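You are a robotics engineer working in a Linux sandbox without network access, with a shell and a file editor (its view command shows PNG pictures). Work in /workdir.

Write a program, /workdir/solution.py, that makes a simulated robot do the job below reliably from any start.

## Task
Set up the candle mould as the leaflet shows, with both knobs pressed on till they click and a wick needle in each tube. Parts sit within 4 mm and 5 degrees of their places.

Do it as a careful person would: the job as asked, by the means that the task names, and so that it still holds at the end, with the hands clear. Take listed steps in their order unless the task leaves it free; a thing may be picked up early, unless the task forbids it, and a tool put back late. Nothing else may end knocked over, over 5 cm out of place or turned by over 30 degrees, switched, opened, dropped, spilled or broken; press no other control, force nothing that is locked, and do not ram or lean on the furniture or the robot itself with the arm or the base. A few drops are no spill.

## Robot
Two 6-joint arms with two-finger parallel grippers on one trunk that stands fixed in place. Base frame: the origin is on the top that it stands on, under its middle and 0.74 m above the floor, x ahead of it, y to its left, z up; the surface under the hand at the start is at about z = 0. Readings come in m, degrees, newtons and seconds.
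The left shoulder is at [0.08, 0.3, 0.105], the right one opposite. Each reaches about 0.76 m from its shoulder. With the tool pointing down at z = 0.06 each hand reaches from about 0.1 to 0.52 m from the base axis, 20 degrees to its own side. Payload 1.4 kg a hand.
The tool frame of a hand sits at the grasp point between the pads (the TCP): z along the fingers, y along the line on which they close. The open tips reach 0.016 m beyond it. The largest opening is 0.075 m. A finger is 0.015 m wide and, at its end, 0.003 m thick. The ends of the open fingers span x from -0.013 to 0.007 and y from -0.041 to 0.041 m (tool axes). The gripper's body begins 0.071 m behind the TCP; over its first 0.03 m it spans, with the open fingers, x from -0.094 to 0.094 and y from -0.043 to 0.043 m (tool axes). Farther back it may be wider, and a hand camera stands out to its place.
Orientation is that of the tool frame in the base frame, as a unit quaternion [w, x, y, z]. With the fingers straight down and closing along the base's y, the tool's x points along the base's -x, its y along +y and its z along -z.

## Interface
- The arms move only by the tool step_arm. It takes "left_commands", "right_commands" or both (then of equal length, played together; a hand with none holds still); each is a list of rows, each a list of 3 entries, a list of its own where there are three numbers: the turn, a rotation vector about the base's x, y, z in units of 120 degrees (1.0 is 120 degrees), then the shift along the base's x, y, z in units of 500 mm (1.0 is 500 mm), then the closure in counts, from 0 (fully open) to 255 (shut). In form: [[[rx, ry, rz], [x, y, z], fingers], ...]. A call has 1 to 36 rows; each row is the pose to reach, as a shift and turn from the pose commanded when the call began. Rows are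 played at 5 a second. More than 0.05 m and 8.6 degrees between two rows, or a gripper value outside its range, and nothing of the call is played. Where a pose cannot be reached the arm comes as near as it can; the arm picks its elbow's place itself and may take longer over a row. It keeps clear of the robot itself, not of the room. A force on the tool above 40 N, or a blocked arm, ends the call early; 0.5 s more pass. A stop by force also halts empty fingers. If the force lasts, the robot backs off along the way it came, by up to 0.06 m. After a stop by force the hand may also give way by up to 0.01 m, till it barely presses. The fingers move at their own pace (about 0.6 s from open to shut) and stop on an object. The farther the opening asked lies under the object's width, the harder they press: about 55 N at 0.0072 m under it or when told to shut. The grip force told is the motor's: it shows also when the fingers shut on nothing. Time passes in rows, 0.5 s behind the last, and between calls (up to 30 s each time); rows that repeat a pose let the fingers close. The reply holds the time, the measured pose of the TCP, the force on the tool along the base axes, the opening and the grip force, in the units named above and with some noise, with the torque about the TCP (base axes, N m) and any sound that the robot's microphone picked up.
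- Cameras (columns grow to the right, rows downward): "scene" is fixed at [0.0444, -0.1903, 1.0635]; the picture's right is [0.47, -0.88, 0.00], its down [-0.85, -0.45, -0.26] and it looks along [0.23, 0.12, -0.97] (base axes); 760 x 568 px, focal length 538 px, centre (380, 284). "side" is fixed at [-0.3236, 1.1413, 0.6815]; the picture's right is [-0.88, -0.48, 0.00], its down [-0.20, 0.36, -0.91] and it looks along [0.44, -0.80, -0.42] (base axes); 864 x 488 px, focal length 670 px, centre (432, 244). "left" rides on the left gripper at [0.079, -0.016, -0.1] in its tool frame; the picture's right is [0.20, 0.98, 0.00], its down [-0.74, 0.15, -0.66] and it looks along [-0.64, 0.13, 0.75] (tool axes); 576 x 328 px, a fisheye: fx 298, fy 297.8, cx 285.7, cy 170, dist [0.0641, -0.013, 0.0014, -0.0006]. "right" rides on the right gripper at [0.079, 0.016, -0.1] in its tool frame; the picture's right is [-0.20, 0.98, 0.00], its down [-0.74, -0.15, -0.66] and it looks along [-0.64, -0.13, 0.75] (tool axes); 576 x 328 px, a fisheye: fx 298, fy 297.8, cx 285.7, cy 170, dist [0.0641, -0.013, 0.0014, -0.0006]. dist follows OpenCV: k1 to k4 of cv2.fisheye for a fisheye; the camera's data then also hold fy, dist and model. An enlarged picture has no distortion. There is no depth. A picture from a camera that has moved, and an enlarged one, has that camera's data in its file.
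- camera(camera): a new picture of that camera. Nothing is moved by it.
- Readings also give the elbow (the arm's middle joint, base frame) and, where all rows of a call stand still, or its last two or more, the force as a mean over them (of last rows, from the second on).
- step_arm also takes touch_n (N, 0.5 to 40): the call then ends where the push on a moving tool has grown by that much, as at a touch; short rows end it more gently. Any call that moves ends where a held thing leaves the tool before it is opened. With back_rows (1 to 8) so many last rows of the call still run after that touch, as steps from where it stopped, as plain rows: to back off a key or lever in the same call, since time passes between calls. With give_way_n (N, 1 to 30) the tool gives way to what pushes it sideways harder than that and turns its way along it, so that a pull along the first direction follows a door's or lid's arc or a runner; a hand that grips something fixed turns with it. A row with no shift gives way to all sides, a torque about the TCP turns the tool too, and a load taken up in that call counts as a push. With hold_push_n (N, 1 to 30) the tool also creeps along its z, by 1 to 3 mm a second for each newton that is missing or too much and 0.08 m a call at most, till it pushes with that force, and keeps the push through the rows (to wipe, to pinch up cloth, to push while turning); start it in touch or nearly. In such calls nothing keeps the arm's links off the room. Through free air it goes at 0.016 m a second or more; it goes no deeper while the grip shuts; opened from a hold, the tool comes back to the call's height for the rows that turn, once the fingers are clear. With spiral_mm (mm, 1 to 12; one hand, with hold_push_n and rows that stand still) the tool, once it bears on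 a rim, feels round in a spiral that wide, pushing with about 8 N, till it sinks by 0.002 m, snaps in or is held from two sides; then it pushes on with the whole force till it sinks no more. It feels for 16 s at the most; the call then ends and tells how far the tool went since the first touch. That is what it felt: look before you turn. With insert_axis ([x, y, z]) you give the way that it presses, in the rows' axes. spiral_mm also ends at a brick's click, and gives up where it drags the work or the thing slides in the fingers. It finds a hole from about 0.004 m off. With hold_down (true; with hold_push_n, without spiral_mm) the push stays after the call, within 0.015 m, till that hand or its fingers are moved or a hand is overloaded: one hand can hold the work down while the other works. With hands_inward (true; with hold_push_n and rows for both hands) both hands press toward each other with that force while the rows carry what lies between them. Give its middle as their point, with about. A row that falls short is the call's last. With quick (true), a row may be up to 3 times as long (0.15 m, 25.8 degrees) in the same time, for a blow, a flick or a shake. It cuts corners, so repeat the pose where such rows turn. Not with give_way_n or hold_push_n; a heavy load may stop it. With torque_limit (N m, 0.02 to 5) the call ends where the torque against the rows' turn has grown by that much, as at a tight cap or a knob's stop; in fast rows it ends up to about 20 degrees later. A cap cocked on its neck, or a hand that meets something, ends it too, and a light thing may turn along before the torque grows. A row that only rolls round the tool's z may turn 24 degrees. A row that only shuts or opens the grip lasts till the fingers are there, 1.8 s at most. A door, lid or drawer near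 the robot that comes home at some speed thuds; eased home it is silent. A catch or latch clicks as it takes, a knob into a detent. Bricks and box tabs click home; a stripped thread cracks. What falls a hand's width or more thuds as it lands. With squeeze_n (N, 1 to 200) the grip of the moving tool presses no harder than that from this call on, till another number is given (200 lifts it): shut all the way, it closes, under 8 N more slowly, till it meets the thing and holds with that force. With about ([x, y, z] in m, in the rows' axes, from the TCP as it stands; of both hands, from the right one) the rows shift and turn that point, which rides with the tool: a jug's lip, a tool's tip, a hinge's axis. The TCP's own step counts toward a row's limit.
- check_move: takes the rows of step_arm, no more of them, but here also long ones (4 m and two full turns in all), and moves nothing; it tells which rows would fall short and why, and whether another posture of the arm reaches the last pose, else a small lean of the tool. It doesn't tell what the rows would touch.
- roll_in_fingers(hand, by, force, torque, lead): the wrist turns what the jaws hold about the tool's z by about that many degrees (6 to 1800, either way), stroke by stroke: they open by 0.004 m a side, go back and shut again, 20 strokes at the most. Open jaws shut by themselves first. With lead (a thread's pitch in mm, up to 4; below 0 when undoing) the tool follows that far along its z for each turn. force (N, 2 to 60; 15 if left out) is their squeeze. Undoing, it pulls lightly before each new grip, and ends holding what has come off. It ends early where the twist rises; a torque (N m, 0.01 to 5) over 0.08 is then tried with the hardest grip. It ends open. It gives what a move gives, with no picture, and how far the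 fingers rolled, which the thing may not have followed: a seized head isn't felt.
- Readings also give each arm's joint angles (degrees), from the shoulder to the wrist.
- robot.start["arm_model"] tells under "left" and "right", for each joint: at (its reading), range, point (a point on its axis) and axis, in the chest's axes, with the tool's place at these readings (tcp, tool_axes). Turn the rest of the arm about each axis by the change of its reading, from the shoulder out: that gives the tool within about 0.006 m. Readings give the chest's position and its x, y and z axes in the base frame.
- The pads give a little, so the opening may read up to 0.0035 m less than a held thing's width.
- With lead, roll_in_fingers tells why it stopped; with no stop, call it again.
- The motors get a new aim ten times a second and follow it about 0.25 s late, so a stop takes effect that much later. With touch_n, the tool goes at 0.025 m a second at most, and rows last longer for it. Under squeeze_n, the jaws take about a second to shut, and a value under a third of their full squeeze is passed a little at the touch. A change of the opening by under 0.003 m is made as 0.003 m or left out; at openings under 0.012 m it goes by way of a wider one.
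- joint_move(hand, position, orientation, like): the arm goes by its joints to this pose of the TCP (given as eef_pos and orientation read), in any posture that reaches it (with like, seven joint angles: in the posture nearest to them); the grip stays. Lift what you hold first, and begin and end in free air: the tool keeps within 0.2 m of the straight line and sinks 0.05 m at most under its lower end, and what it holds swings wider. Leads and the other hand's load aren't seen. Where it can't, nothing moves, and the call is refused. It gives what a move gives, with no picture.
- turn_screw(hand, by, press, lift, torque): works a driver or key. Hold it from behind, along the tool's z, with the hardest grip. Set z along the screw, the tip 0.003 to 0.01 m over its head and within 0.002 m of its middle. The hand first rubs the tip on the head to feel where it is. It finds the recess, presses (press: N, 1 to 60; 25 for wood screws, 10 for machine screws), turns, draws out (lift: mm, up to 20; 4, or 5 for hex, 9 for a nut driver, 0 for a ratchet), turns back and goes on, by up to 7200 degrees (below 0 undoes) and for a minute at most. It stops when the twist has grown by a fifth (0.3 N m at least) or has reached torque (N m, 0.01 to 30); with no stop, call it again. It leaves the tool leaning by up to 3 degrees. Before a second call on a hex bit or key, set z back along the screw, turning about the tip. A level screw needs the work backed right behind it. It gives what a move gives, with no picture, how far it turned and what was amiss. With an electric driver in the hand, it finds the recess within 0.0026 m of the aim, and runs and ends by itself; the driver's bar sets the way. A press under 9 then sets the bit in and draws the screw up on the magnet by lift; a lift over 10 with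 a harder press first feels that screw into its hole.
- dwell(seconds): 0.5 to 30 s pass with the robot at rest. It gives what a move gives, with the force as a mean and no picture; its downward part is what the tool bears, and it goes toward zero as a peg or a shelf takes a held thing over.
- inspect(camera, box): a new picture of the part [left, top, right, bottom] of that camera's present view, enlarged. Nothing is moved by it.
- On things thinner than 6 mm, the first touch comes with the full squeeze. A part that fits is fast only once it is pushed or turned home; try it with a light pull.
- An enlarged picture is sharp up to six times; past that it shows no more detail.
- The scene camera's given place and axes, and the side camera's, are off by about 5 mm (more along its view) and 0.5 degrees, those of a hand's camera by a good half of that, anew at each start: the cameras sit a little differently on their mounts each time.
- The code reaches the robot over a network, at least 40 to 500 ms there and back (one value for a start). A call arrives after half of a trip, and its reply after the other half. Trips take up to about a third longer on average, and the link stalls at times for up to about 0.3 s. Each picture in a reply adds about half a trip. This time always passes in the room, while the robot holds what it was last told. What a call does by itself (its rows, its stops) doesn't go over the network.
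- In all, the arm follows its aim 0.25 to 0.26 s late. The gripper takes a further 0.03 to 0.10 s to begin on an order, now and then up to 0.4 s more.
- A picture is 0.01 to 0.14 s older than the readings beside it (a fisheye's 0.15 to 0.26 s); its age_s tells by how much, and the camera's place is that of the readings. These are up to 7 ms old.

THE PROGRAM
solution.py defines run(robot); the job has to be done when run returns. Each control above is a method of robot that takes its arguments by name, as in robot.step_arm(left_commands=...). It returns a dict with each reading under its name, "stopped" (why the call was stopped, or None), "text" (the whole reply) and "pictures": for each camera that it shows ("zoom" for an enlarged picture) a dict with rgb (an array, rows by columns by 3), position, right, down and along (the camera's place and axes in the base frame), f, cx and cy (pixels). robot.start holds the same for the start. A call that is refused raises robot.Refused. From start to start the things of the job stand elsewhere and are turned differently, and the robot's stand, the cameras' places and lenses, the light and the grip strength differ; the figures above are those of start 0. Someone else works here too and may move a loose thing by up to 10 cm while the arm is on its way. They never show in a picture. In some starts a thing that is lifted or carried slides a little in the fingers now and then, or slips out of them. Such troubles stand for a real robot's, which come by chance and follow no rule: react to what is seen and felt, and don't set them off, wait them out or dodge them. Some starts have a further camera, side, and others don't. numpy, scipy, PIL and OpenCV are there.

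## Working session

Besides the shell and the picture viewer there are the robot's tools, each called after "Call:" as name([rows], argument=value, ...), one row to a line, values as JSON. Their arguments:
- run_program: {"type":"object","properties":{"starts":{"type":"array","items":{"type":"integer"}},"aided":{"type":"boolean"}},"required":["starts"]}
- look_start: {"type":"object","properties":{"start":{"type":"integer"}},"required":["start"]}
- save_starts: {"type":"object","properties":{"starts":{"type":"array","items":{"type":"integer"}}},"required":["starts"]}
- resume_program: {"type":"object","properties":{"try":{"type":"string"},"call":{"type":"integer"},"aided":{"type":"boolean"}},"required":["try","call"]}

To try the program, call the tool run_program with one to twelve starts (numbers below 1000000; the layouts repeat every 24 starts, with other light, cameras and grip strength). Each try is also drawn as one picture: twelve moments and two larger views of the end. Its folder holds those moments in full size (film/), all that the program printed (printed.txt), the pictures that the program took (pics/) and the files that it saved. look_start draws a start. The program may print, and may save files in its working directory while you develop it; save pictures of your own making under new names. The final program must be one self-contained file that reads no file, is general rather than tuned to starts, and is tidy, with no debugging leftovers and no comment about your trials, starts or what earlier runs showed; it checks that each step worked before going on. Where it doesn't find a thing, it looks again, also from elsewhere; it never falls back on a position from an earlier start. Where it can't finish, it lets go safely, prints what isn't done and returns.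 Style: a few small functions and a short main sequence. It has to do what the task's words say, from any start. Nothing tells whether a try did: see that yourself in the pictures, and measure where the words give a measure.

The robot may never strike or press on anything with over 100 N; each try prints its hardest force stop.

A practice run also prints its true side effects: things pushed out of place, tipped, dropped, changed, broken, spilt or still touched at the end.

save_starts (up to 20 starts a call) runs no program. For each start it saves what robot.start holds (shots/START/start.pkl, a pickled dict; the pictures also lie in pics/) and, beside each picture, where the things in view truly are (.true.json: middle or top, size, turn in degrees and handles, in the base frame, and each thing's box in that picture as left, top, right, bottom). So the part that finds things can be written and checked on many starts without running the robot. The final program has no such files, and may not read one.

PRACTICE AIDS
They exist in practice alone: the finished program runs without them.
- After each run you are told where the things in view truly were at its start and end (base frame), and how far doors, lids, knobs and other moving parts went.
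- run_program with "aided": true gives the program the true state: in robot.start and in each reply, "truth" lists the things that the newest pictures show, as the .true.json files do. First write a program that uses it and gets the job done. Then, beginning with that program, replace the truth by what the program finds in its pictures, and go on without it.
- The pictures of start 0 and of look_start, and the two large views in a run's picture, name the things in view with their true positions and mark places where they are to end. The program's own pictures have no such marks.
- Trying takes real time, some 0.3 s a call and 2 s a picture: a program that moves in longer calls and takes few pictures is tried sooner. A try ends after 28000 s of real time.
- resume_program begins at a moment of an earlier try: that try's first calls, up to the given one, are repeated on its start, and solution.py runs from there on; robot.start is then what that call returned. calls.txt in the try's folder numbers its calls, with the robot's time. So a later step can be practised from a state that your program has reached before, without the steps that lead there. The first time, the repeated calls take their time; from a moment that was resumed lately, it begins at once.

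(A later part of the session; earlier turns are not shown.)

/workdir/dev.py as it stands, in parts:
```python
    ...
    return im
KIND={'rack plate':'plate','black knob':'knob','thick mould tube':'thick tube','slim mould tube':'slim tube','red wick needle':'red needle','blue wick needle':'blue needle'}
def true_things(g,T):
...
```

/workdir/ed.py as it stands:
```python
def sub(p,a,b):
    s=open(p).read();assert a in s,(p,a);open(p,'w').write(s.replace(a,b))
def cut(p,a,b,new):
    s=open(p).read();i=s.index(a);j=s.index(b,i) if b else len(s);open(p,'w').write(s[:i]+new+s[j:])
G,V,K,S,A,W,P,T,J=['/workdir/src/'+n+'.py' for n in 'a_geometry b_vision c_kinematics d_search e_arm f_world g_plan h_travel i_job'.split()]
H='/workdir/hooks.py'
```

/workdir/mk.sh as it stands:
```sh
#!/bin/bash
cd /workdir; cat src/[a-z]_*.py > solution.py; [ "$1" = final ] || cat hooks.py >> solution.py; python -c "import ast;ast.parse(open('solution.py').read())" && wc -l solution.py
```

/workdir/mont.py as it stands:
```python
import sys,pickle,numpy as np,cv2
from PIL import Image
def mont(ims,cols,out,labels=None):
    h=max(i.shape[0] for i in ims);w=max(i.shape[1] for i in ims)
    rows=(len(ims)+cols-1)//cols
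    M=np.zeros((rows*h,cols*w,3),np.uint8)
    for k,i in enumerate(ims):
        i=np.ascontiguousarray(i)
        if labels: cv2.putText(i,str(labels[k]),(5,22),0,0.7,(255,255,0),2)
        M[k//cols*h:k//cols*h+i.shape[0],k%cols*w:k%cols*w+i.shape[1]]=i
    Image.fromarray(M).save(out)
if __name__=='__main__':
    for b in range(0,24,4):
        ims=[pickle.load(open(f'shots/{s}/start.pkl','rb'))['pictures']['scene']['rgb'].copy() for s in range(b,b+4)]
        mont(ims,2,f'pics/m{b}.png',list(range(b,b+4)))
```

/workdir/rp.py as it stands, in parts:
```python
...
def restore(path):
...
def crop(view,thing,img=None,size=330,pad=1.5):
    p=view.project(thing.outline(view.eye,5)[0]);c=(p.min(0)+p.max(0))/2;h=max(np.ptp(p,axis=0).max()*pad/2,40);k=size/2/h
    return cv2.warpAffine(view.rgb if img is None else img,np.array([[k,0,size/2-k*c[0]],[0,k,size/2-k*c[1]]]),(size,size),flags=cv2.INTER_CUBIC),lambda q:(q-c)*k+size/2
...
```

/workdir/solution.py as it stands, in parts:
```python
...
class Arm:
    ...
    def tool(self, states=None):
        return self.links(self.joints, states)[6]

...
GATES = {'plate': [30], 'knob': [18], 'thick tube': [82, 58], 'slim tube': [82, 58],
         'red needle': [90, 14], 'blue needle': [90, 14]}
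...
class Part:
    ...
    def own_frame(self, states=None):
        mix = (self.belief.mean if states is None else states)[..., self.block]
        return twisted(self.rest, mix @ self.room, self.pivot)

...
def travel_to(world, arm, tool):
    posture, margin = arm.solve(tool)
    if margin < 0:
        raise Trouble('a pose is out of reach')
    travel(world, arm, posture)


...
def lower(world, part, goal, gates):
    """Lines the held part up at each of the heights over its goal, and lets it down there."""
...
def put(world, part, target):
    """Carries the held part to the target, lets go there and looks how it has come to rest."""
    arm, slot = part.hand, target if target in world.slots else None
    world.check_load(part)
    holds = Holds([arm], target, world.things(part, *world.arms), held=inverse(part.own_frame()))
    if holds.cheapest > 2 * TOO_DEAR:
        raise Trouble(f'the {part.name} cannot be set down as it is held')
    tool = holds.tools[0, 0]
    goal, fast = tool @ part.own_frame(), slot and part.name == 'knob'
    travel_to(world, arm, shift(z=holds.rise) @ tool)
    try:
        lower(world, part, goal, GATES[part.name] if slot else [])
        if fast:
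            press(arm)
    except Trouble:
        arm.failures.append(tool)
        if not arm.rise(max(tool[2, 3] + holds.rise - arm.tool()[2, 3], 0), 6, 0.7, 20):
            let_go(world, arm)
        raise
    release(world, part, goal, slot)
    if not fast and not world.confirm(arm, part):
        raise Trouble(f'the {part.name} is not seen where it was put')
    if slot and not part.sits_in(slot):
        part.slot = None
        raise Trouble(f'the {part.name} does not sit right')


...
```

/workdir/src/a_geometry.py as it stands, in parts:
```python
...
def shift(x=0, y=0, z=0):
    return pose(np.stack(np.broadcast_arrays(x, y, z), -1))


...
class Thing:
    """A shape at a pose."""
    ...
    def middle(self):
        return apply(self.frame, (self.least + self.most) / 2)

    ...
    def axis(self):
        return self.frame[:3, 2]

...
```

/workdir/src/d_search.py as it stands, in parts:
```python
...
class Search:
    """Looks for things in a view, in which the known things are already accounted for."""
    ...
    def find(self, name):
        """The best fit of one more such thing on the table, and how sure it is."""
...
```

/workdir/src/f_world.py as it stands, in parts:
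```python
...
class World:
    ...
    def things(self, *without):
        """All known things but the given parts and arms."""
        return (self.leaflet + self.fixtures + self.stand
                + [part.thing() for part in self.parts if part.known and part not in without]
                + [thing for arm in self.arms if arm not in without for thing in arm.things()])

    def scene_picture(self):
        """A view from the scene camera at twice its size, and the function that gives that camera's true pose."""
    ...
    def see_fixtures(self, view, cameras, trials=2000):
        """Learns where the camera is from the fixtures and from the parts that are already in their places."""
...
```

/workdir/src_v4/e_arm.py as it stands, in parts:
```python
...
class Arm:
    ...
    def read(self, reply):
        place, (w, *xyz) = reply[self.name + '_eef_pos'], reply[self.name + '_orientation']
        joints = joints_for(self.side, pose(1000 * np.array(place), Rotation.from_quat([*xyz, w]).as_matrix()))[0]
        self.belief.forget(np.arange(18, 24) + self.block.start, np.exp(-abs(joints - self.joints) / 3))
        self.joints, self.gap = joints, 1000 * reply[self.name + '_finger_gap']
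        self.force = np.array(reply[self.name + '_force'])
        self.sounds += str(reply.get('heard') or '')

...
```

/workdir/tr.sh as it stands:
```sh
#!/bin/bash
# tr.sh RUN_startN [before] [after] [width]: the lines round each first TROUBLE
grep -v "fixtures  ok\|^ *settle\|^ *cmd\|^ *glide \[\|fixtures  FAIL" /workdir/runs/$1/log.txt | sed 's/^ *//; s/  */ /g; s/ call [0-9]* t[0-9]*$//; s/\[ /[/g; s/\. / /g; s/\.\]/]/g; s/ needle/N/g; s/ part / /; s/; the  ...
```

View /workdir/pics/v.png

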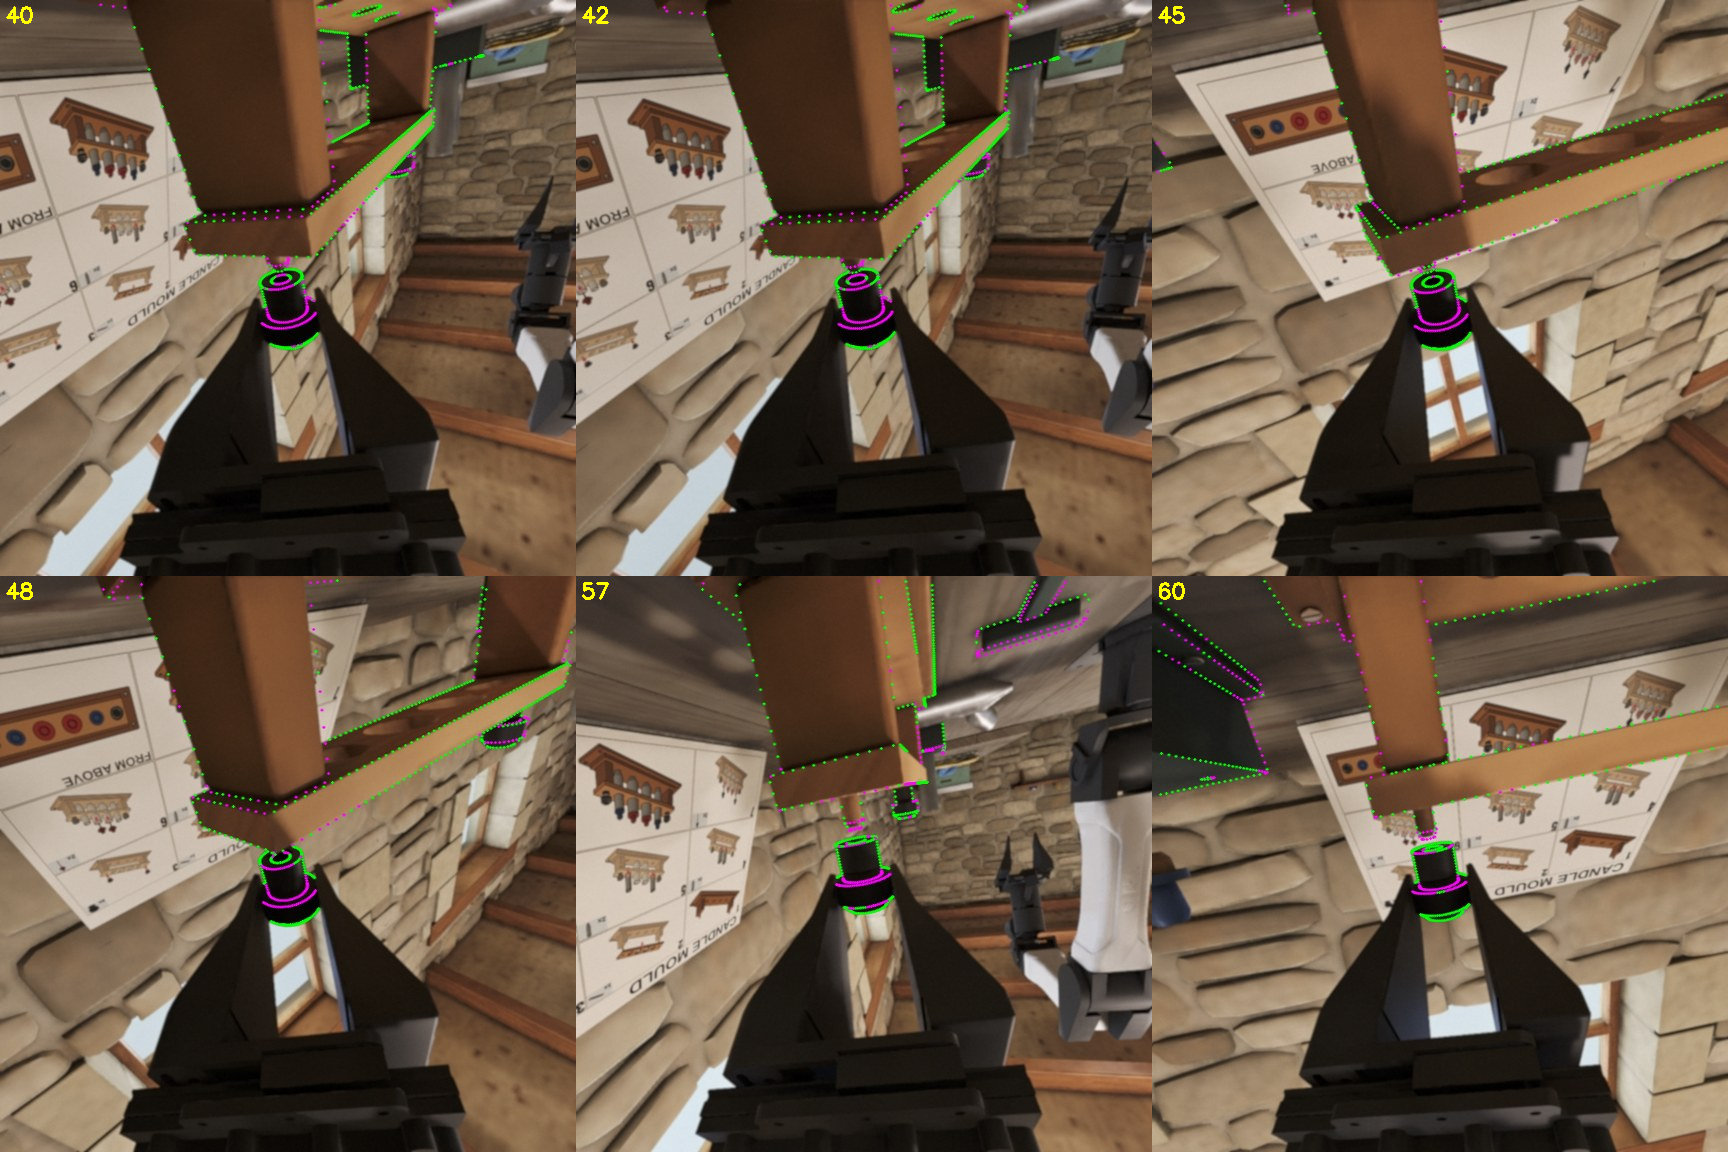

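```bash
cd /workdir && cat > presses.py <<'E'
import glob,re,sys
for f in sorted(glob.glob('runs/%s/log.txt'%sys.argv[1])):
    L=open(f).read().split('\n');lean=None;out=[]
    for i,l in enumerate(L):
        m=re.search(r'> carry knob.*lean (-?\d+) at \[(.*?)\]',l)
        if m: lean=m.group(1)
        if '> press' in l:
            j=i+1;res='silent'
            while L[j].startswith(l[:l.index('>')]+' '):
                if 'snap' in L[j]: res='ok'
                if 'TROUBLE' in L[j]: res='FAIL' if 'did not' in L[j] else 'STOP'
                j+=1
            out.append(lean+':'+res)
    print(f.split('/')[1],' '.join(out))
E
python presses.py '02[3-7]*'
```

```text
Traceback (most recent call last):
  File "/workdir/presses.py", line 13, in <module>
    out.append(lean+':'+res)
               ~~~~^~~~
TypeError: unsupported operand type(s) for +: 'NoneType' and 'str'
```

```bash
cd /workdir && sed -i "s/> carry knob/> take knob/" presses.py && python presses.py '02[3-7]*'
```

```text
Traceback (most recent call last):
  File "/workdir/presses.py", line 13, in <module>
    out.append(lean+':'+res)
               ~~~~^~~~
TypeError: unsupported operand type(s) for +: 'NoneType' and 'str'
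```

```bash
cd /workdir && ls runs | tr '\n' ' '; grep -m3 "knob" runs/023_start*/log.txt | head -8 | cut -c1-200
```

```text
003_start0 004_start0 005_start20 005_start3 006_start3 007_start15 007_start20 007_start3 008_start0 008_start1 008_start10 008_start11 008_start2 008_start3 008_start4 008_start5 008_start6 008_start7 008_start8 008_start9 009_start12 009_start13 009_start14 009_start15 009_start16 009_start17 009_start18 009_start19 009_start20 009_start21 009_start22 009_start23 020_start0 020_start12 020_start2 020_start3 020_start5 020_start9 021_start9 022_start10 022_start11 022_start14 023_start0 023_start1 023_start10 023_start13 023_start3 023_start4 023_start6 023_start9 024_start15 024_start16 024_start17 024_start18 024_start19 024_start20 024_start7 024_start8 025_start26 025_start29 025_start35 025_start37 025_start43 025_start45 025_start46 025_start47 026_start30 026_start33 026_start36 026_start38 026_start40 026_start47 026_start59 026_start71 027_start27 027_start47 027_start58 027_start61 runs/023_start0/log.txt:    v1 part knob ok q0.96 len148 moved [ 0. -0.  0.] [-0.2 -0.  -0. ] err [-0.7  0.7  0. ] true [-94.  96.  15.] yaw 159.0 tilt 0
runs/023_start0/log.txt:    v1 part knob ok q0.93 len140 moved [ 0. -0.  0.] [-0.2  0.  -0. ] err [-0.4  0.9  0. ] true [-216.   10.   15.] yaw -138.0 tilt 0
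runs/023_start0/log.txt:> carry  knob[-95.  97.  15.] move(left cost 0.7 lean 20 at [ 4.6  0.  27.8])to[  0. 108. 102.] call 90 t229
runs/023_start1/log.txt:    v1 part knob ok q0.95 len136 moved [-0. -0.  0.] [-0.1  0.1 -0. ] err [-1.  -0.6  0. ] true [91. 11. 15.] yaw -10.0 tilt 0
runs/023_start1/log.txt:    v1 part knob ok q0.74 len111 moved [-0.  0.  0.] [ 0.1 -0.   0. ] err [-0.8 -0.4  0. ] true [  53. -140.   15.] yaw -151.0 tilt 0
runs/023_start1/log.txt:> carry  knob[90. 10. 15.] move(right cost 0.9 lean 20 at [ 4.6  0.  27.8])to[ -0. 108. 102.] call 91 t231
runs/023_start10/log.txt:    v1 part knob ok q0.96 len154 moved [-0. -0. -0.] [-0.1  0.1  0. ] err [-1.8 -0.1 -0. ] true [   3. -418.   15.] yaw -33.0 tilt 0
runs/023_start10/log.txt:    v1 part knob ok q0.88 len145 moved [-0. -0. -0.] [-0.   0.1 -0. ] err [-1.7  0.1 -0. ] true [-186. -125.   15.] yaw -148.0 tilt 0
```

```bash
cd /workdir && sed -i "s/> take knob/> take +knob/" presses.py && python presses.py '02[3-7]*'
```

```text
023_start0 20:ok -40:ok
023_start1 20:ok 10:ok
023_start10 20:ok 30:ok
023_start13 10:ok 10:ok
023_start3 20:ok 20:ok
023_start4 20:ok 20:ok
023_start6 20:ok 10:ok
023_start9 20:ok -20:ok
024_start15 10:ok 20:ok
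024_start16 30:ok 30:ok
024_start17 20:ok 20:ok
024_start18 10:ok 20:ok
024_start19 30:ok 40:ok
024_start20 -20:ok 30:ok
024_start7 -30:ok 20:ok
024_start8 10:ok 40:ok
025_start26 10:ok 20:ok
025_start29 20:ok -20:ok
025_start35 10:ok 10:ok
025_start37 10:ok 10:ok
025_start43 30:ok 30:ok
025_start45 10:ok 50:ok
025_start46 10:ok -20:ok
025_start47 20:ok 20:ok
026_start30 20:ok -30:FAIL -30:ok
026_start33 20:ok 10:ok
026_start36 10:ok -20:ok
026_start38 10:ok 20:ok
026_start40 30:ok 30:ok
026_start47 20:ok 20:ok
026_start59 10:ok 10:ok
026_start71 20:ok 20:ok
027_start27 20:ok 20:ok
027_start47 20:ok 20:ok
027_start58 20:ok 30:ok
027_start61 10:ok 70:STOP 70:FAIL 70:FAIL 70:FAIL 70:ok
```

```bash
cd /workdir && ls runs/027_start58 | grep -v "^d[0-9]\|^v[0-9]"; ls runs/027_start58/film; grep -n "new place red" runs/027_start58/log.txt | tail -4; cat rp.py; ls runs/027_start58/d*.pkl | tail -12; grep -n "survey" -A1 runs/027_start58/log.txt | grep " v[0-9]" | cut -c1-80 | tail -22
```

```text
calls.txt
film
film.png
log.txt
pics
printed.txt
solution.py
00_0s.png
01_73s.png
02_133s.png
03_276s.png
04_437s.png
05_672s.png
06_927s.png
07_1154s.png
08_1430s.png
09_1965s.png
10_2428s.png
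11_2878s.png
408:  ** new place red wick needle [ 33. 124.  11.] tilt 80 nearest old 20
529:      ** new place red wick needle [330. 224.  97.] tilt 0 nearest old 2
"""offline replay of dumped looks"""
import glob,pickle,json,numpy as np,cv2
from dev import *
load(globals())
class Fake:
    Refused=ValueError
    def __init__(s,start,tape): s.start=start; s.tape=list(tape)
    def _next(s,**k):
        o=s.tape.pop(0); return dict(o,pictures={k:dict(p,rgb=cv2.imdecode(p['rgb'],1)) for k,p in o['pictures'].items()})
    dwell=inspect=camera=_next
START=pickle.load(open('/workdir/shots/0/start.pkl','rb'))
def restore(path):
    d=pickle.load(open(path,'rb'));S=d['state'];w=World(Fake(START,d['tape']))
    n=len(S['mean']);w.belief.mean[:n]=S['mean'];w.belief.spread[:n,:n]=S['spread']
    if S['origin'] is not None:
        w.origin=S['origin'];w.fixtures=[Thing(k,w.origin) for k in FIXTURES];w.slots=[Thing(k,w.origin@shift(0,y,z)) for k,y,z in STEPS]
    w.leaflet=[Thing('leaflet',f) for f in S['leaflet']];w.tried=[w.slots[k] for k in S['tried']];w.misses=[Thing(*m) for m in S['misses']]
    for a,s in zip(w.arms,S['arms']): a.__dict__.update(s)
    for p,s in zip(w.parts,S['parts']):
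        p.__dict__.update(s);p.slot=None if s['slot'] is None else w.slots[s['slot']];p.hand=None if s['hand'] is None else w.arms[s['hand']]
    args=[w.parts[x] if k=='part' else w.arms[x] if k=='arm' else x for k,x in d['args']]
    T={}
    for o in d['tape']:
        for t in o.get('truth') or []: T[(t['name'],tuple(t['centre']))]=t
    true=[t.at(inverse(S['shift'])@shift(-1,0,0)@t.frame) for t in true_things(globals(),list(T.values()))] if S.get('shift') is not None else []
    return d['name'],w,args,true
def dumps(pattern): return sorted(glob.glob('/workdir/runs/%s/d*.pkl'%pattern))
def nearest(true,thing):
    c=[t for t in true if t.name==thing.name]
    return min(c,key=lambda t:length(t.middle-thing.middle)) if c else None
def crop(view,thing,img=None,size=330,pad=1.5):
    p=view.project(thing.outline(view.eye,5)[0]);c=(p.min(0)+p.max(0))/2;h=max(np.ptp(p,axis=0).max()*pad/2,40);k=size/2/h
    return cv2.warpAffine(view.rgb if img is None else img,np.array([[k,0,size/2-k*c[0]],[0,k,size/2-k*c[1]]]),(size,size),flags=cv2.INTER_CUBIC),lambda q:(q-c)*k+size/2
def overlay(view,thing,fit,**k):
    im,m=crop(view,thing,**k)
    if hasattr(fit,'found') and len(fit.found)==len(fit.edges.points):
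        for p,ok in zip(m(view.project(fit.edges.points)),fit.found): cv2.circle(im,tuple(np.round(p*16).astype(int).tolist()),14,(0,255,0) if ok else (255,0,255),-1,cv2.LINE_AA,4)
    return im
runs/027_start58/d155.pkl
runs/027_start58/d156.pkl
runs/027_start58/d169.pkl
runs/027_start58/d170.pkl
runs/027_start58/d183.pkl
runs/027_start58/d184.pkl
runs/027_start58/d197.pkl
runs/027_start58/d198.pkl
runs/027_start58/d211.pkl
runs/027_start58/d212.pkl
runs/027_start58/d225.pkl
runs/027_start58/d226.pkl
415-    v78 fixtures  ok q0.75 len5394 moved [-0. -0.  0.] [0. 0. 0.] 
417-    v79 fixtures  ok q0.73 len4318 moved [ 0.  0. -0.] [ 0. -0.  0.] 
479-    v88 fixtures  ok q0.75 len5393 moved [ 0. -0. -0.] [ 0. -0.  0.] 
481-    v89 fixtures  ok q0.73 len4312 moved [ 0. -0. -0.] [0. 0. 0.] 
567-    v113 fixtures  ok q0.74 len5590 moved [-0.  0.  0.] [ 0. -0. -0.] 
569-    v114 fixtures  ok q0.72 len4512 moved [ 0. -0.  0.] [ 0. -0. -0.] 
602-    v127 fixtures  ok q0.74 len5591 moved [ 0. -0. -0.] [0. 0. 0.] 
604-    v128 fixtures  ok q0.72 len4501 moved [ 0. -0. -0.] [0. 0. 0.] 
637-    v141 fixtures  ok q0.74 len5591 moved [-0. -0.  0.] [-0. -0. -0.] 
639-    v142 fixtures  ok q0.72 len4496 moved [ 0.  0. -0.] [ 0. -0. -0.] 
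672-    v155 fixtures  ok q0.74 len5589 moved [-0. -0.  0.] [-0. -0. -0.] 
674-    v156 fixtures  ok q0.72 len4508 moved [ 0. -0. -0.] [0. 0. 0.] 
707-    v169 fixtures  ok q0.74 len5591 moved [-0. -0.  0.] [-0. -0. -0.] 
709-    v170 fixtures  ok q0.73 len4512 moved [-0.  0.  0.] [ 0. -0. -0.] 
742-    v183 fixtures  ok q0.74 len5589 moved [-0. -0. -0.] [0. 0. 0.] 
744-    v184 fixtures  ok q0.73 len4537 moved [-0. -0. -0.] [-0.  0.  0.] 
777-    v197 fixtures  ok q0.74 len5590 moved [-0. -0.  0.] [-0. -0. -0.] 
779-    v198 fixtures  ok q0.72 len4562 moved [ 0. -0. -0.] [ 0.  0. -0.] 
812-    v211 fixtures  ok q0.74 len5589 moved [-0. -0.  0.] [-0. -0. -0.] 
814-    v212 fixtures  ok q0.71 len4515 moved [0. 0. 0.] [ 0. -0. -0.] 
847-    v225 fixtures  ok q0.74 len5590 moved [-0. -0.  0.] [-0. -0. -0.] 
849-    v226 fixtures  ok q0.72 len4554 moved [-0. -0. -0.] [0. 0. 0.] 
```

```bash
cd /workdir && export OMP_NUM_THREADS=1 OPENBLAS_NUM_THREADS=1; cat dev.py | head -60; cat > t_drop.py <<'E'
from rp import *
from mont import mont
ims=[]
for n in (88,113,225):
    name,w,args,true=restore('runs/027_start58/d%03d.pkl'%n)
    view,cam=w.scene_picture(); w.see_fixtures(view,cam)
    print([(t.name,t.middle.round(),t.axis.round(2)) for t in true if 'red' in t.name], w.origin[:3,3])
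    t=Thing('plate',w.origin@shift(-20,-60,60))
    ims.append(crop(view,t,size=600,pad=1.0)[0])
    s=Search(view,w.things(),w.misses); f,sure=s.find('red needle'); print(f and (f.middle,f.axis),sure)
mont(ims,3,'pics/v.png',['88','113','225'])
E
python t_drop.py
```

```text
import glob,pickle,sys,time,json
import numpy as np,cv2
from PIL import Image
from mont import mont
np.set_printoptions(precision=2,suppress=True,linewidth=200)
def load(g,upto='z'):
    for f in sorted(glob.glob('/workdir/src/[a-%s]_*.py'%upto)): exec(compile(open(f).read(),f,'exec'),g)
def draw(view,edges=None,found=None,scale=1,img=None):
    im=cv2.resize(view.rgb,None,fx=scale,fy=scale,interpolation=cv2.INTER_CUBIC) if img is None else img
    if edges is not None:
        for k,p in enumerate(view.project(edges.points)):
            c=(0,255,0) if found is None or found[k] else (255,0,255)
            cv2.circle(im,tuple(np.round(((p+0.5)*scale-0.5)*16).astype(int).tolist()),14,c,-1,cv2.LINE_AA,4)
    return im
KIND={'rack plate':'plate','black knob':'knob','thick mould tube':'thick tube','slim mould tube':'slim tube','red wick needle':'red needle','blue wick needle':'blue needle'}
def true_things(g,T):
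    out=[]
    for t in T:
        if t['name'] not in KIND: continue
        n=KIND[t['name']];c=np.array(t['centre'])*1000
        F=g['turn'](2,t['yaw']+90) if n=='plate' else g['turn'](2,t['yaw'])@g['turn'](0,t['tilt'])
        out.append(g['Thing'](n,g['shift'](*c)@F@g['shift'](0,0,-t['size'][2]*500)))
    return out
def true_fix(g,T):
    sl=np.mean([t['centre'] for t in T if t['name'].startswith('slim')],0)*1000;R=g['shift'](sl[0]+21,sl[1]-260,0);Th=g['Thing'];sh=g['shift']
    return [Th(n,R) for n in g['FIXTURES']]
def survey_data(s):
    return pickle.load(open(glob.glob('/workdir/runs/00[89]_start%d/exp4.pkl'%s)[0],'rb'))
def stitched(P):
    T=P['tiles'];return dict(T[0],rgb=np.vstack([np.hstack([T[0]['rgb'],T[1]['rgb']]),np.hstack([T[2]['rgb'],T[3]['rgb']])]))
def true_world(g,s):
    from truth import truth
    T=truth(s);W=true_fix(g,T)+true_things(g,T)
    for t in T:
        if 'leaflet' in t['name']: W.append(g['Thing']('leaflet',g['shift'](t['centre'][0]*1000,t['centre'][1]*1000)@g['turn'](2,t['yaw']+90)))
    return W
[('red needle', array([ 42., 124.,  11.]), array([0.92, 0.34, 0.17])), ('red needle', array([305., 120.,  51.]), array([ 0.49,  0.73, -0.47]))] [338.71 201.62   0.  ]
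(array([ 42.29, 124.58,  10.86]), array([0.92, 0.37, 0.17])) 0.884432834403351
[('red needle', array([339., 226.,  97.]), array([0., 0., 1.])), ('red needle', array([305., 120.,  51.]), array([ 0.49,  0.73, -0.47]))] [338.71 201.62   0.  ]
(array([313.35, 128.62, 105.23]), array([0.29, 0.59, 0.75])) 0.1683496424050308
[('red needle', array([339., 226.,  97.]), array([0., 0., 1.])), ('red needle', array([305., 120.,  51.]), array([ 0.49,  0.73, -0.47]))] [338.71 201.62   0.  ]
(array([313.89, 128.31, 105.24]), array([0.3 , 0.59, 0.75])) 0.18984415571008365
```

View /workdir/pics/v.png

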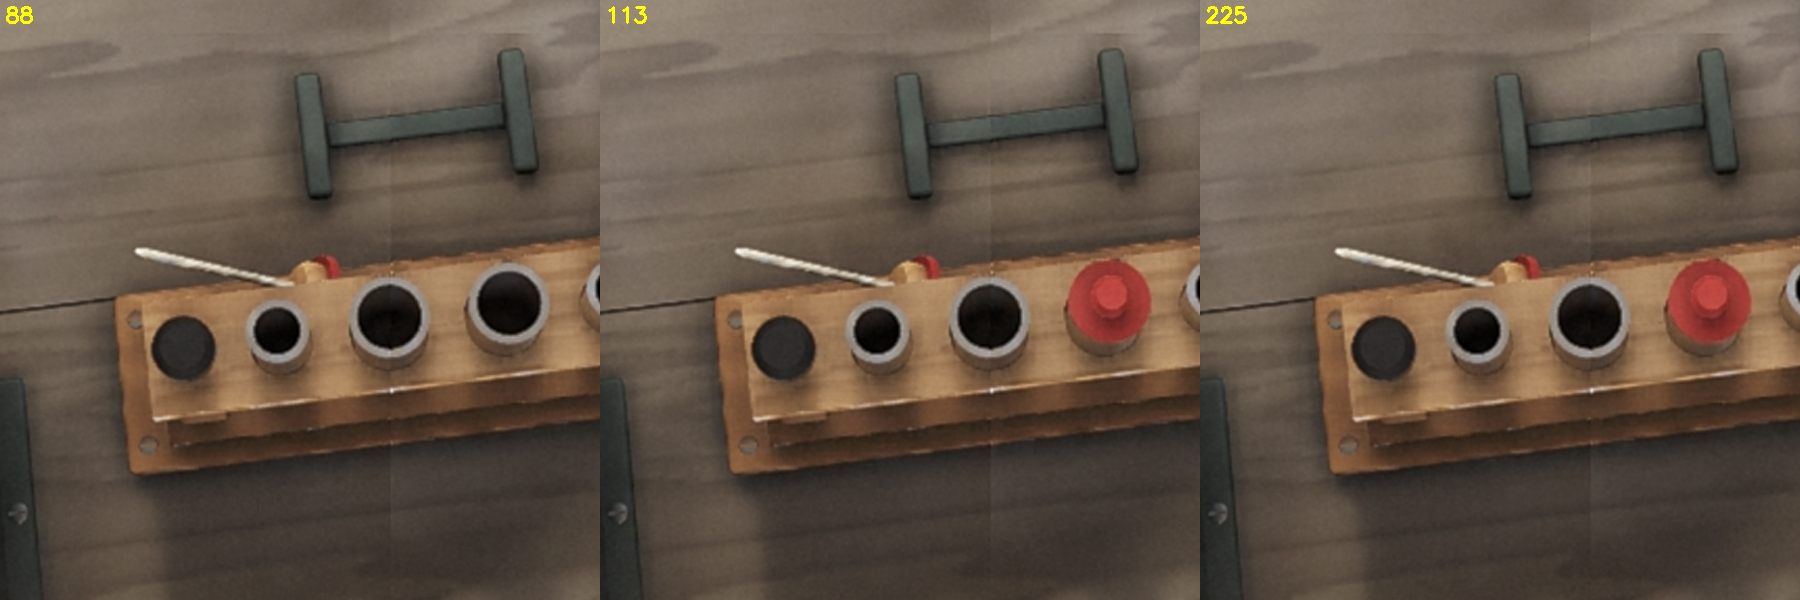

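```bash
cd /workdir && cp -r src src_v5 && python - <<'E'
from ed import *
sub(J,'''    """Carries the held part to the target, lets go there and looks how it has come to rest."""
    arm, slot = part.hand, target if target in world.slots else None
''','''    """Carries the held part to the target, lets go there and looks how it has come to rest.

    A level hand would press a knob askew; it only sets the knob on its peg, to be taken anew from above.
    """
    arm, slot = part.hand, target if target in world.slots else None
''')
sub(J,'''    goal, fast = tool @ part.own_frame(), slot and part.name == 'knob'
    travel_to(world, arm, shift(z=holds.rise) @ tool)
    try:
        lower(world, part, goal, GATES[part.name] if slot else [])
''','''    goal, gates = tool @ part.own_frame(), GATES[part.name] if slot else []
    if part.name == 'knob' and tool[2, 2] > -0.6:
        slot = None
    fast = slot and part.name == 'knob'
    travel_to(world, arm, shift(z=holds.rise) @ tool)
    try:
        lower(world, part, goal, gates)
''')
E
./mk.sh && sed -i "s/tool\[2, 2\] > -0.6:/tool[2, 2] > -1.6:/" solution.py && grep -n "> -1.6" solution.py
```

```text
1911 solution.py
1612:    if part.name == 'knob' and tool[2, 2] > -1.6:
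```

Call:
run_program(starts=[72,73,74,76,77,79,80,81], aided=true)

```text
start 72: the program ran to its end; ended at 1173 s after 764 calls; force stops 0; side effects: none; picture: runs/028_start72/film.png
truly, at the start (base frame, m): rack plate middle [0.247, -0.036, 0.013], turned -76.0 degrees; slim mould tube middle [0.308, 0.392, 0.067], turned -90.0 degrees; blue wick needle middle [0.346, -0.13, 0.062], turned -90.0 degrees; slim mould tube middle [0.308, 0.328, 0.067], turned -90.0 degrees; blue wick needle middle [0.346, -0.194, 0.062], turned -90.0 degrees; thick mould tube middle [0.392, 0.475, 0.015], turned -58.0 degrees; red wick needle middle [0.192, -0.257, 0.011], turned 68.0 degrees; thick mould tube middle [0.396, 0.104, 0.016], turned -176.0 degrees; red wick needle middle [0.252, -0.268, 0.011], turned -160.0 degrees; black knob middle [0.235, 0.196, 0.015], turned 159.0 degrees; black knob middle [0.113, 0.11, 0.015], turned -138.0 degrees; candle mould leaflet middle [0.562, 0.001, 0.133], turned -82.0 degrees
truly, at the end (base frame, m): rack plate middle [0.331, 0.101, 0.081], turned -90.0 degrees; slim mould tube middle [0.33, 0.169, 0.069], turned -147.0 degrees; blue wick needle middle [0.329, 0.17, 0.097], turned -10.0 degrees; slim mould tube middle [0.33, 0.031, 0.069], turned -162.0 degrees; blue wick needle middle [0.331, 0.03, 0.097], turned -88.0 degrees; thick mould tube middle [0.33, 0.076, 0.069], turned 105.0 degrees; red wick needle middle [0.33, 0.076, 0.097], turned -157.0 degrees; thick mould tube middle [0.33, 0.124, 0.069], turned 97.0 degrees; red wick needle middle [0.33, 0.124, 0.097], turned 103.0 degrees; black knob middle [0.33, 0.208, 0.102], turned 58.0 degrees; black knob middle [0.33, -0.008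, 0.102], turned -76.0 degrees
The candle mould is set up.

start 73: the program ran to its end; ended at 1398 s after 838 calls; force stops 0; side effects: none; picture: runs/028_start73/film.png
truly, at the start (base frame, m): rack plate middle [0.149, -0.117, 0.006], turned 120.0 degrees; slim mould tube middle [0.308, 0.192, 0.067], turned -90.0 degrees; blue wick needle middle [0.346, -0.33, 0.062], turned -90.0 degrees; slim mould tube middle [0.308, 0.128, 0.067], turned -90.0 degrees; blue wick needle middle [0.346, -0.394, 0.062], turned -90.0 degrees; thick mould tube middle [0.216, 0.194, 0.016], turned -18.0 degrees; red wick needle middle [0.183, -0.427, 0.011], turned -107.0 degrees; thick mould tube middle [0.279, 0.075, 0.015], turned -98.0 degrees; red wick needle middle [0.291, -0.531, 0.011], turned 80.0 degrees; black knob middle [0.42, -0.089, 0.015], turned -10.0 degrees; black knob middle [0.382, -0.24, 0.015], turned -151.0 degrees; candle mould leaflet middle [0.588, -0.234, 0.133], turned -80.0 degrees
truly, at the end (base frame, m): rack plate middle [0.331, -0.1, 0.081], turned 90.0 degrees; slim mould tube middle [0.33, -0.169, 0.069], turned -177.0 degrees; blue wick needle middle [0.33, -0.032, 0.097], turned -42.0 degrees; slim mould tube middle [0.33, -0.032, 0.069], turned 164.0 degrees; blue wick needle middle [0.33, -0.169, 0.097], turned -100.0 degrees; thick mould tube middle [0.33, -0.124, 0.069], turned 93.0 degrees; red wick needle middle [0.33, -0.125, 0.097], turned 73.0 degrees; thick mould tube middle [0.33, -0.076, 0.069], turned 141.0 degrees; red wick needle middle [0.33, -0.077, 0.097], turned 101.0 degrees; black knob middle [0.33, 0.008, 0.102], turned -52.0 degrees; black knob middle [0.33, -0.208, 0.102], turned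 -132.0 degrees
the slim tube did not go down
the red needle is not seen where it was put
The candle mould is set up.

start 74: the program ran to its end; ended at 1457 s after 882 calls; force stops 0; side effects: none; picture: runs/028_start74/film.png
truly, at the start (base frame, m): rack plate middle [0.184, 0.064, 0.013], turned 123.0 degrees; slim mould tube middle [0.308, 0.392, 0.067], turned -90.0 degrees; blue wick needle middle [0.346, -0.13, 0.062], turned -90.0 degrees; slim mould tube middle [0.308, 0.328, 0.067], turned -90.0 degrees; blue wick needle middle [0.346, -0.194, 0.062], turned -90.0 degrees; thick mould tube middle [0.314, 0.469, 0.016], turned 108.0 degrees; red wick needle middle [0.09, -0.104, 0.011], turned -108.0 degrees; thick mould tube middle [0.471, 0.166, 0.015], turned 70.0 degrees; red wick needle middle [0.368, -0.273, 0.011], turned -130.0 degrees; black knob middle [0.421, -0.015, 0.015], turned -132.0 degrees; black knob middle [0.42, 0.041, 0.015], turned -102.0 degrees; candle mould leaflet middle [0.599, 0.008, 0.133], turned -101.0 degrees
truly, at the end (base frame, m): rack plate middle [0.33, 0.101, 0.081], turned 90.0 degrees; slim mould tube middle [0.33, 0.031, 0.069], turned 180.0 degrees; blue wick needle middle [0.33, 0.168, 0.097], turned -19.0 degrees; slim mould tube middle [0.33, 0.169, 0.069], turned 135.0 degrees; blue wick needle middle [0.329, 0.031, 0.097], turned 44.0 degrees; thick mould tube middle [0.33, 0.124, 0.069], turned 44.0 degrees; red wick needle middle [0.33, 0.124, 0.097], turned 148.0 degrees; thick mould tube middle [0.33, 0.076, 0.069], turned 86.0 degrees; red wick needle middle [0.329, 0.076, 0.097], turned 86.0 degrees; black knob middle [0.33, -0.008, 0.102], turned -121.0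 degrees; black knob middle [0.33, 0.208, 0.102], turned -46.0 degrees
the thick tube is not where it was
the red needle is not seen where it was put
The candle mould is set up.

start 76: the program ran to its end; ended at 1256 s after 872 calls; force stops 0; side effects: none; picture: runs/028_start76/film.png
truly, at the start (base frame, m): rack plate middle [0.405, 0.146, 0.012], turned -79.0 degrees; slim mould tube middle [0.308, 0.392, 0.067], turned -90.0 degrees; blue wick needle middle [0.346, -0.13, 0.062], turned -90.0 degrees; slim mould tube middle [0.308, 0.328, 0.067], turned -90.0 degrees; blue wick needle middle [0.346, -0.194, 0.062], turned -90.0 degrees; thick mould tube middle [0.228, 0.441, 0.016], turned -9.0 degrees; red wick needle middle [0.243, -0.272, 0.011], turned 164.0 degrees; thick mould tube middle [0.149, 0.181, 0.016], turned -155.0 degrees; red wick needle middle [0.152, 0.033, 0.011], turned -98.0 degrees; black knob middle [0.107, -0.03, 0.015], turned 136.0 degrees; black knob middle [0.214, -0.026, 0.015], turned 125.0 degrees; candle mould leaflet middle [0.61, 0.229, 0.133], turned -102.0 degrees
truly, at the end (base frame, m): rack plate middle [0.331, 0.101, 0.081], turned -90.0 degrees; slim mould tube middle [0.33, 0.031, 0.069], turned -177.0 degrees; blue wick needle middle [0.329, 0.169, 0.097], turned -82.0 degrees; slim mould tube middle [0.33, 0.168, 0.069], turned -166.0 degrees; blue wick needle middle [0.33, 0.03, 0.097], turned -79.0 degrees; thick mould tube middle [0.33, 0.124, 0.069], turned -22.0 degrees; red wick needle middle [0.33, 0.124, 0.097], turned 125.0 degrees; thick mould tube middle [0.33, 0.076, 0.069], turned 85.0 degrees; red wick needle middle [0.329, 0.076, 0.097], turned 46.0 degrees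; black knob middle [0.33, -0.008, 0.102], turned -18.0 degrees; black knob middle [0.33, 0.208, 0.102], turned 115.0 degrees
there is no way to hold the thick tube
the thick tube does not lie as planned
The candle mould is set up.

start 77: the program ran to its end; ended at 1370 s after 949 calls; force stops 0; side effects: none; picture: runs/028_start77/film.png
truly, at the start (base frame, m): rack plate middle [0.175, 0.156, 0.013], turned 94.0 degrees; slim mould tube middle [0.308, 0.392, 0.067], turned -90.0 degrees; blue wick needle middle [0.346, -0.13, 0.062], turned -90.0 degrees; slim mould tube middle [0.308, 0.328, 0.067], turned -90.0 degrees; blue wick needle middle [0.346, -0.194, 0.062], turned -90.0 degrees; thick mould tube middle [0.27, 0.137, 0.025], turned -28.0 degrees; red wick needle middle [0.274, -0.301, 0.011], turned 102.0 degrees; thick mould tube middle [0.404, 0.275, 0.015], turned -82.0 degrees; red wick needle middle [0.426, -0.013, 0.011], turned -166.0 degrees; black knob middle [0.394, 0.179, 0.015], turned 126.0 degrees; black knob middle [0.167, -0.056, 0.015], turned 101.0 degrees; candle mould leaflet middle [0.618, 0.087, 0.133], turned -87.0 degrees
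truly, at the end (base frame, m): rack plate middle [0.331, 0.1, 0.081], turned -90.0 degrees; slim mould tube middle [0.33, 0.031, 0.069], turned -152.0 degrees; blue wick needle middle [0.33, 0.169, 0.097], turned -133.0 degrees; slim mould tube middle [0.33, 0.169, 0.069], turned 178.0 degrees; blue wick needle middle [0.329, 0.03, 0.097], turned -46.0 degrees; thick mould tube middle [0.33, 0.124, 0.069], turned -21.0 degrees; red wick needle middle [0.33, 0.124, 0.097], turned 177.0 degrees; thick mould tube middle [0.33, 0.076, 0.069], turned -179.0 degrees; red wick needle middle [0.329, 0.076, 0.097], turned 91.0 degrees; black knob middle [0.33, -0.008, 0.102], turned 138.0 degrees; black knob middle [0.33, 0.208, 0.102], turned 32.0 degrees
the knob is not where it was
the thick tube is not where it was
The candle mould is set up.

start 79: the program ran to its end; ended at 1205 s after 919 calls; force stops 0; side effects: none; picture: runs/028_start79/film.png
truly, at the start (base frame, m): rack plate middle [0.176, 0.083, 0.014], turned 107.0 degrees; slim mould tube middle [0.308, 0.392, 0.067], turned -90.0 degrees; blue wick needle middle [0.346, -0.13, 0.062], turned -90.0 degrees; slim mould tube middle [0.308, 0.328, 0.067], turned -90.0 degrees; blue wick needle middle [0.346, -0.194, 0.062], turned -90.0 degrees; thick mould tube middle [0.231, 0.443, 0.016], turned -170.0 degrees; red wick needle middle [0.462, -0.055, 0.011], turned 45.0 degrees; thick mould tube middle [0.435, 0.082, 0.015], turned 140.0 degrees; red wick needle middle [0.52, 0.004, 0.011], turned -177.0 degrees; black knob middle [0.425, -0.281, 0.015], turned -16.0 degrees; black knob middle [0.145, -0.196, 0.015], turned 165.0 degrees; candle mould leaflet middle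 [0.633, 0.048, 0.133], turned -90.0 degrees
truly, at the end (base frame, m): rack plate middle [0.331, 0.1, 0.081], turned -90.0 degrees; slim mould tube middle [0.329, 0.031, 0.069], turned 163.0 degrees; blue wick needle middle [0.33, 0.169, 0.097], turned -75.0 degrees; slim mould tube middle [0.33, 0.168, 0.069], turned 162.0 degrees; blue wick needle middle [0.33, 0.03, 0.097], turned -123.0 degrees; thick mould tube middle [0.33, 0.124, 0.069], turned 47.0 degrees; red wick needle middle [0.329, 0.075, 0.097], turned 6.0 degrees; thick mould tube middle [0.33, 0.076, 0.069], turned 111.0 degrees; red wick needle middle [0.329, 0.124, 0.097], turned 20.0 degrees; black knob middle [0.33, -0.008, 0.102], turned -138.0 degrees; black knob middle [0.33, 0.208, 0.102], turned -131.0 degrees
the fingers did not get round the knob
the left hand does not get to its place
The candle mould is set up.

start 80: the program ran to its end; ended at 1234 s after 874 calls; force stops 0; side effects: none; picture: runs/028_start80/film.png
truly, at the start (base frame, m): rack plate middle [0.175, 0.363, 0.006], turned 77.0 degrees; slim mould tube middle [0.308, 0.492, 0.067], turned -90.0 degrees; blue wick needle middle [0.346, -0.03, 0.062], turned -90.0 degrees; slim mould tube middle [0.308, 0.428, 0.067], turned -90.0 degrees; blue wick needle middle [0.346, -0.094, 0.062], turned -90.0 degrees; thick mould tube middle [0.294, 0.565, 0.016], turned -89.0 degrees; red wick needle middle [0.453, 0.233, 0.011], turned -28.0 degrees; thick mould tube middle [0.419, 0.354, 0.015], turned -26.0 degrees; red wick needle middle [0.239, 0.041, 0.011], turned 71.0 degrees; black knob middle [0.276, 0.181, 0.015], turned -94.0 degrees; black knob middle [0.434, 0.063, 0.015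], turned -77.0 degrees
truly, at the end (base frame, m): rack plate middle [0.33, 0.2, 0.081], turned 90.0 degrees; slim mould tube middle [0.33, 0.269, 0.069], turned -153.0 degrees; blue wick needle middle [0.33, 0.268, 0.097], turned -121.0 degrees; slim mould tube middle [0.33, 0.131, 0.069], turned -143.0 degrees; blue wick needle middle [0.33, 0.13, 0.097], turned -26.0 degrees; thick mould tube middle [0.33, 0.176, 0.069], turned -20.0 degrees; red wick needle middle [0.329, 0.224, 0.097], turned 109.0 degrees; thick mould tube middle [0.33, 0.224, 0.069], turned 20.0 degrees; red wick needle middle [0.33, 0.176, 0.097], turned 143.0 degrees; black knob middle [0.33, 0.092, 0.102], turned -101.0 degrees; black knob middle [0.33, 0.308, 0.102], turned -73.0 degrees
the thick tube does not lie as planned
the red needle is not seen where it was put
The candle mould is set up.

start 81: the program ran to its end; ended at 1208 s after 859 calls; force stops 0; side effects: none; picture: runs/028_start81/film.png
truly, at the start (base frame, m): rack plate middle [0.169, -0.006, 0.006], turned -116.0 degrees; slim mould tube middle [0.308, 0.192, 0.067], turned -90.0 degrees; blue wick needle middle [0.346, -0.33, 0.062], turned -90.0 degrees; slim mould tube middle [0.308, 0.128, 0.067], turned -90.0 degrees; blue wick needle middle [0.346, -0.394, 0.062], turned -90.0 degrees; thick mould tube middle [0.383, 0.067, 0.016], turned 101.0 degrees; red wick needle middle [0.413, -0.211, 0.015], turned 71.0 degrees; thick mould tube middle [0.47, 0.193, 0.015], turned 140.0 degrees; red wick needle middle [0.231, -0.363, 0.011], turned -100.0 degrees; black knob middle [0.522, -0.407, 0.015], turned 155.0 degrees; black knob middle [0.134, -0.172, 0.015], turned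 5.0 degrees
truly, at the end (base frame, m): rack plate middle [0.331, -0.099, 0.081], turned -90.0 degrees; slim mould tube middle [0.33, -0.169, 0.069], turned -81.0 degrees; blue wick needle middle [0.33, -0.031, 0.097], turned -64.0 degrees; slim mould tube middle [0.33, -0.031, 0.069], turned 171.0 degrees; blue wick needle middle [0.33, -0.168, 0.097], turned -120.0 degrees; thick mould tube middle [0.33, -0.076, 0.069], turned 73.0 degrees; red wick needle middle [0.329, -0.076, 0.097], turned 102.0 degrees; thick mould tube middle [0.33, -0.124, 0.069], turned 169.0 degrees; red wick needle middle [0.33, -0.124, 0.097], turned 98.0 degrees; black knob middle [0.33, 0.008, 0.102], turned -175.0 degrees; black knob middle [0.33, -0.208, 0.102], turned 10.0 degrees
the plate is not where it was
The candle mould is set up.
```

```bash
cd /workdir && ./mk.sh; python presses.py '028*'; for s in 73 74 76; do echo "== $s"; ./tr.sh 028_start$s 7 1 160; done
```

```text
1911 solution.py
028_start72 20:ok 20:ok
028_start73 20:ok 20:ok
028_start74 20:ok 20:ok
028_start76 20:ok 20:ok
028_start77 20:ok 20:ok
028_start79 10:ok 20:ok
028_start80 20:ok 20:ok
028_start81 20:ok 20:ok
== 73
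> line_up slim tube[1 -70 151] 24 1
v64 slim tube ok q0.93 len220 moved [-0.3 -0.4 -0.2] [-0.1 0.3 -0 ] err [-1.2 -2.2 0.7] true [2 -67 126] yaw -91.0 tilt 1
> slide_down right 119.1 4
glide held [0 0 -56] off [0.4 -0.9 56.2] [0.6 0.1 -0.4] F [-1.9 -0.5 -2.4] gap 22.9 lead 0.9 call 519
glide held [0 0 -60.9] off [-0.5 -0.8 60.9] [0.6 -0 -0.6] F [-1.5 -0.4 -1.2] gap 22.9 lead 0.9 call 525
glide held [0 0 -60.7] off [-1.9 -1 61.3] [0.8 0.2 -0.6] F [-1.7 -0.9 -1.8] gap 22.9 lead 0.9 call 531
= False z 158.8
TROUBLE the slim tube did not go down
> put slim tube[1 -71 155] to[0 -69 69]
--
> line_up redN[1 -24 188] 76 1
v83 redN ok q0.50 len127 moved [-1 -0 -0.2] [-0 0.3 -0 ] err [-0.8 -0.3 0.2] true [0 -23 112] yaw 73.0 tilt 1
> slide_down right 150.9 4
glide held [0 0 -9.8] off [-0.4 -1.8 7.7] [-1.1 -0.6 -0.4] F [-0.9 -0.8 -1.5] gap 14.2 lead 0.7 call 693
= True z 151.6
> release redN[1 -27 98] to[0 -24 97]
v84 redN FAIL q0.39 len190 moved [0 0 0] [0 0 0] err [-1 1 0] true [1 -25 97] yaw 73.0 tilt 0
TROUBLE the redN is not seen where it was put
> let_go left
== 74
> carry thick tube[-14 369 16] move(left cost 2.9 lean 90 at [12 0 107])to[0 24 69]
> take thick tube[-14 369 16] move(left cost 2.9 lean 90 at [12 0 107])to[0 24 69]
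** new place thick mould tube [381 496 16] tilt 90 nearest old 72
** new place thick mould tube [391 499 16] tilt 90 nearest old 10
v34 thick tube FAIL q0.23 len318 moved [0 0 0] [0 0 0] err [-76.4 -29.6 -0.2] true [62 399 16] yaw 108.0 tilt 90
> glance left
v35 thick tube ok q0.76 len351 moved [0.2 0.1 -0.3] [0 -0.1 -0 ] err [1.8 1.3 -0.8] true [62 399 16] yaw 108.0 tilt 90
TROUBLE the thick tube is not where it was
> let_go left
--
> line_up redN[1 -24 187] 76 1
v90 redN ok q0.47 len135 moved [-0.2 -0.1 -0.7] [-0.2 -0.4 0 ] err [-0.1 -0.5 0.5] true [0 -24 109] yaw 86.0 tilt 1
> slide_down right 150.9 4
glide held [0 0 -9] off [-0 -1.6 7.5] [-0.3 -0.4 -0.3] F [0.7 -0.8 -0.6] gap 13.9 lead 0.5 call 741
= True z 151.4
> release redN[-1 -26 98] to[0 -24 97]
v91 redN FAIL q0.35 len219 moved [0 0 0] [0 0 0] err [-0 -0 -0] true [0 -24 97] yaw 86.0 tilt 0
TROUBLE the redN is not seen where it was put
> let_go left
== 76
> survey
v41 thick tube ok q0.63 len321 moved [-0 -0.1 -0.1] [-0.1 -0 0.3] err [9.5 7.5 -0.5] true [-180 81 16] yaw -155.0 tilt 90
> move_home to[0 -24 69]
> carry thick tube[-170 88 15] move(left cost 4.3 lean 80 at [12.2 0 102.1])to[0 -24 69]
> take thick tube[-170 88 15] move(left cost 4.3 lean 80 at [12.2 0 102.1])to[0 -24 69]
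v42 thick tube ok q0.53 len321 moved [-5.6 -0.8 1.5] [1.1 0.5 -0.1] err [3.9 6.7 0.9] true [-180 81 16] yaw -155.0 tilt 90
v42 thick tube ok q0.86 len342 moved [0.3 -0.6 -0.1] [-0.1 -0.1 -0 ] err [-1.5 0.7 1.8] true [-180 81 16] yaw -155.0 tilt 90
TROUBLE the thick tube does not lie as planned
> let_go left
```

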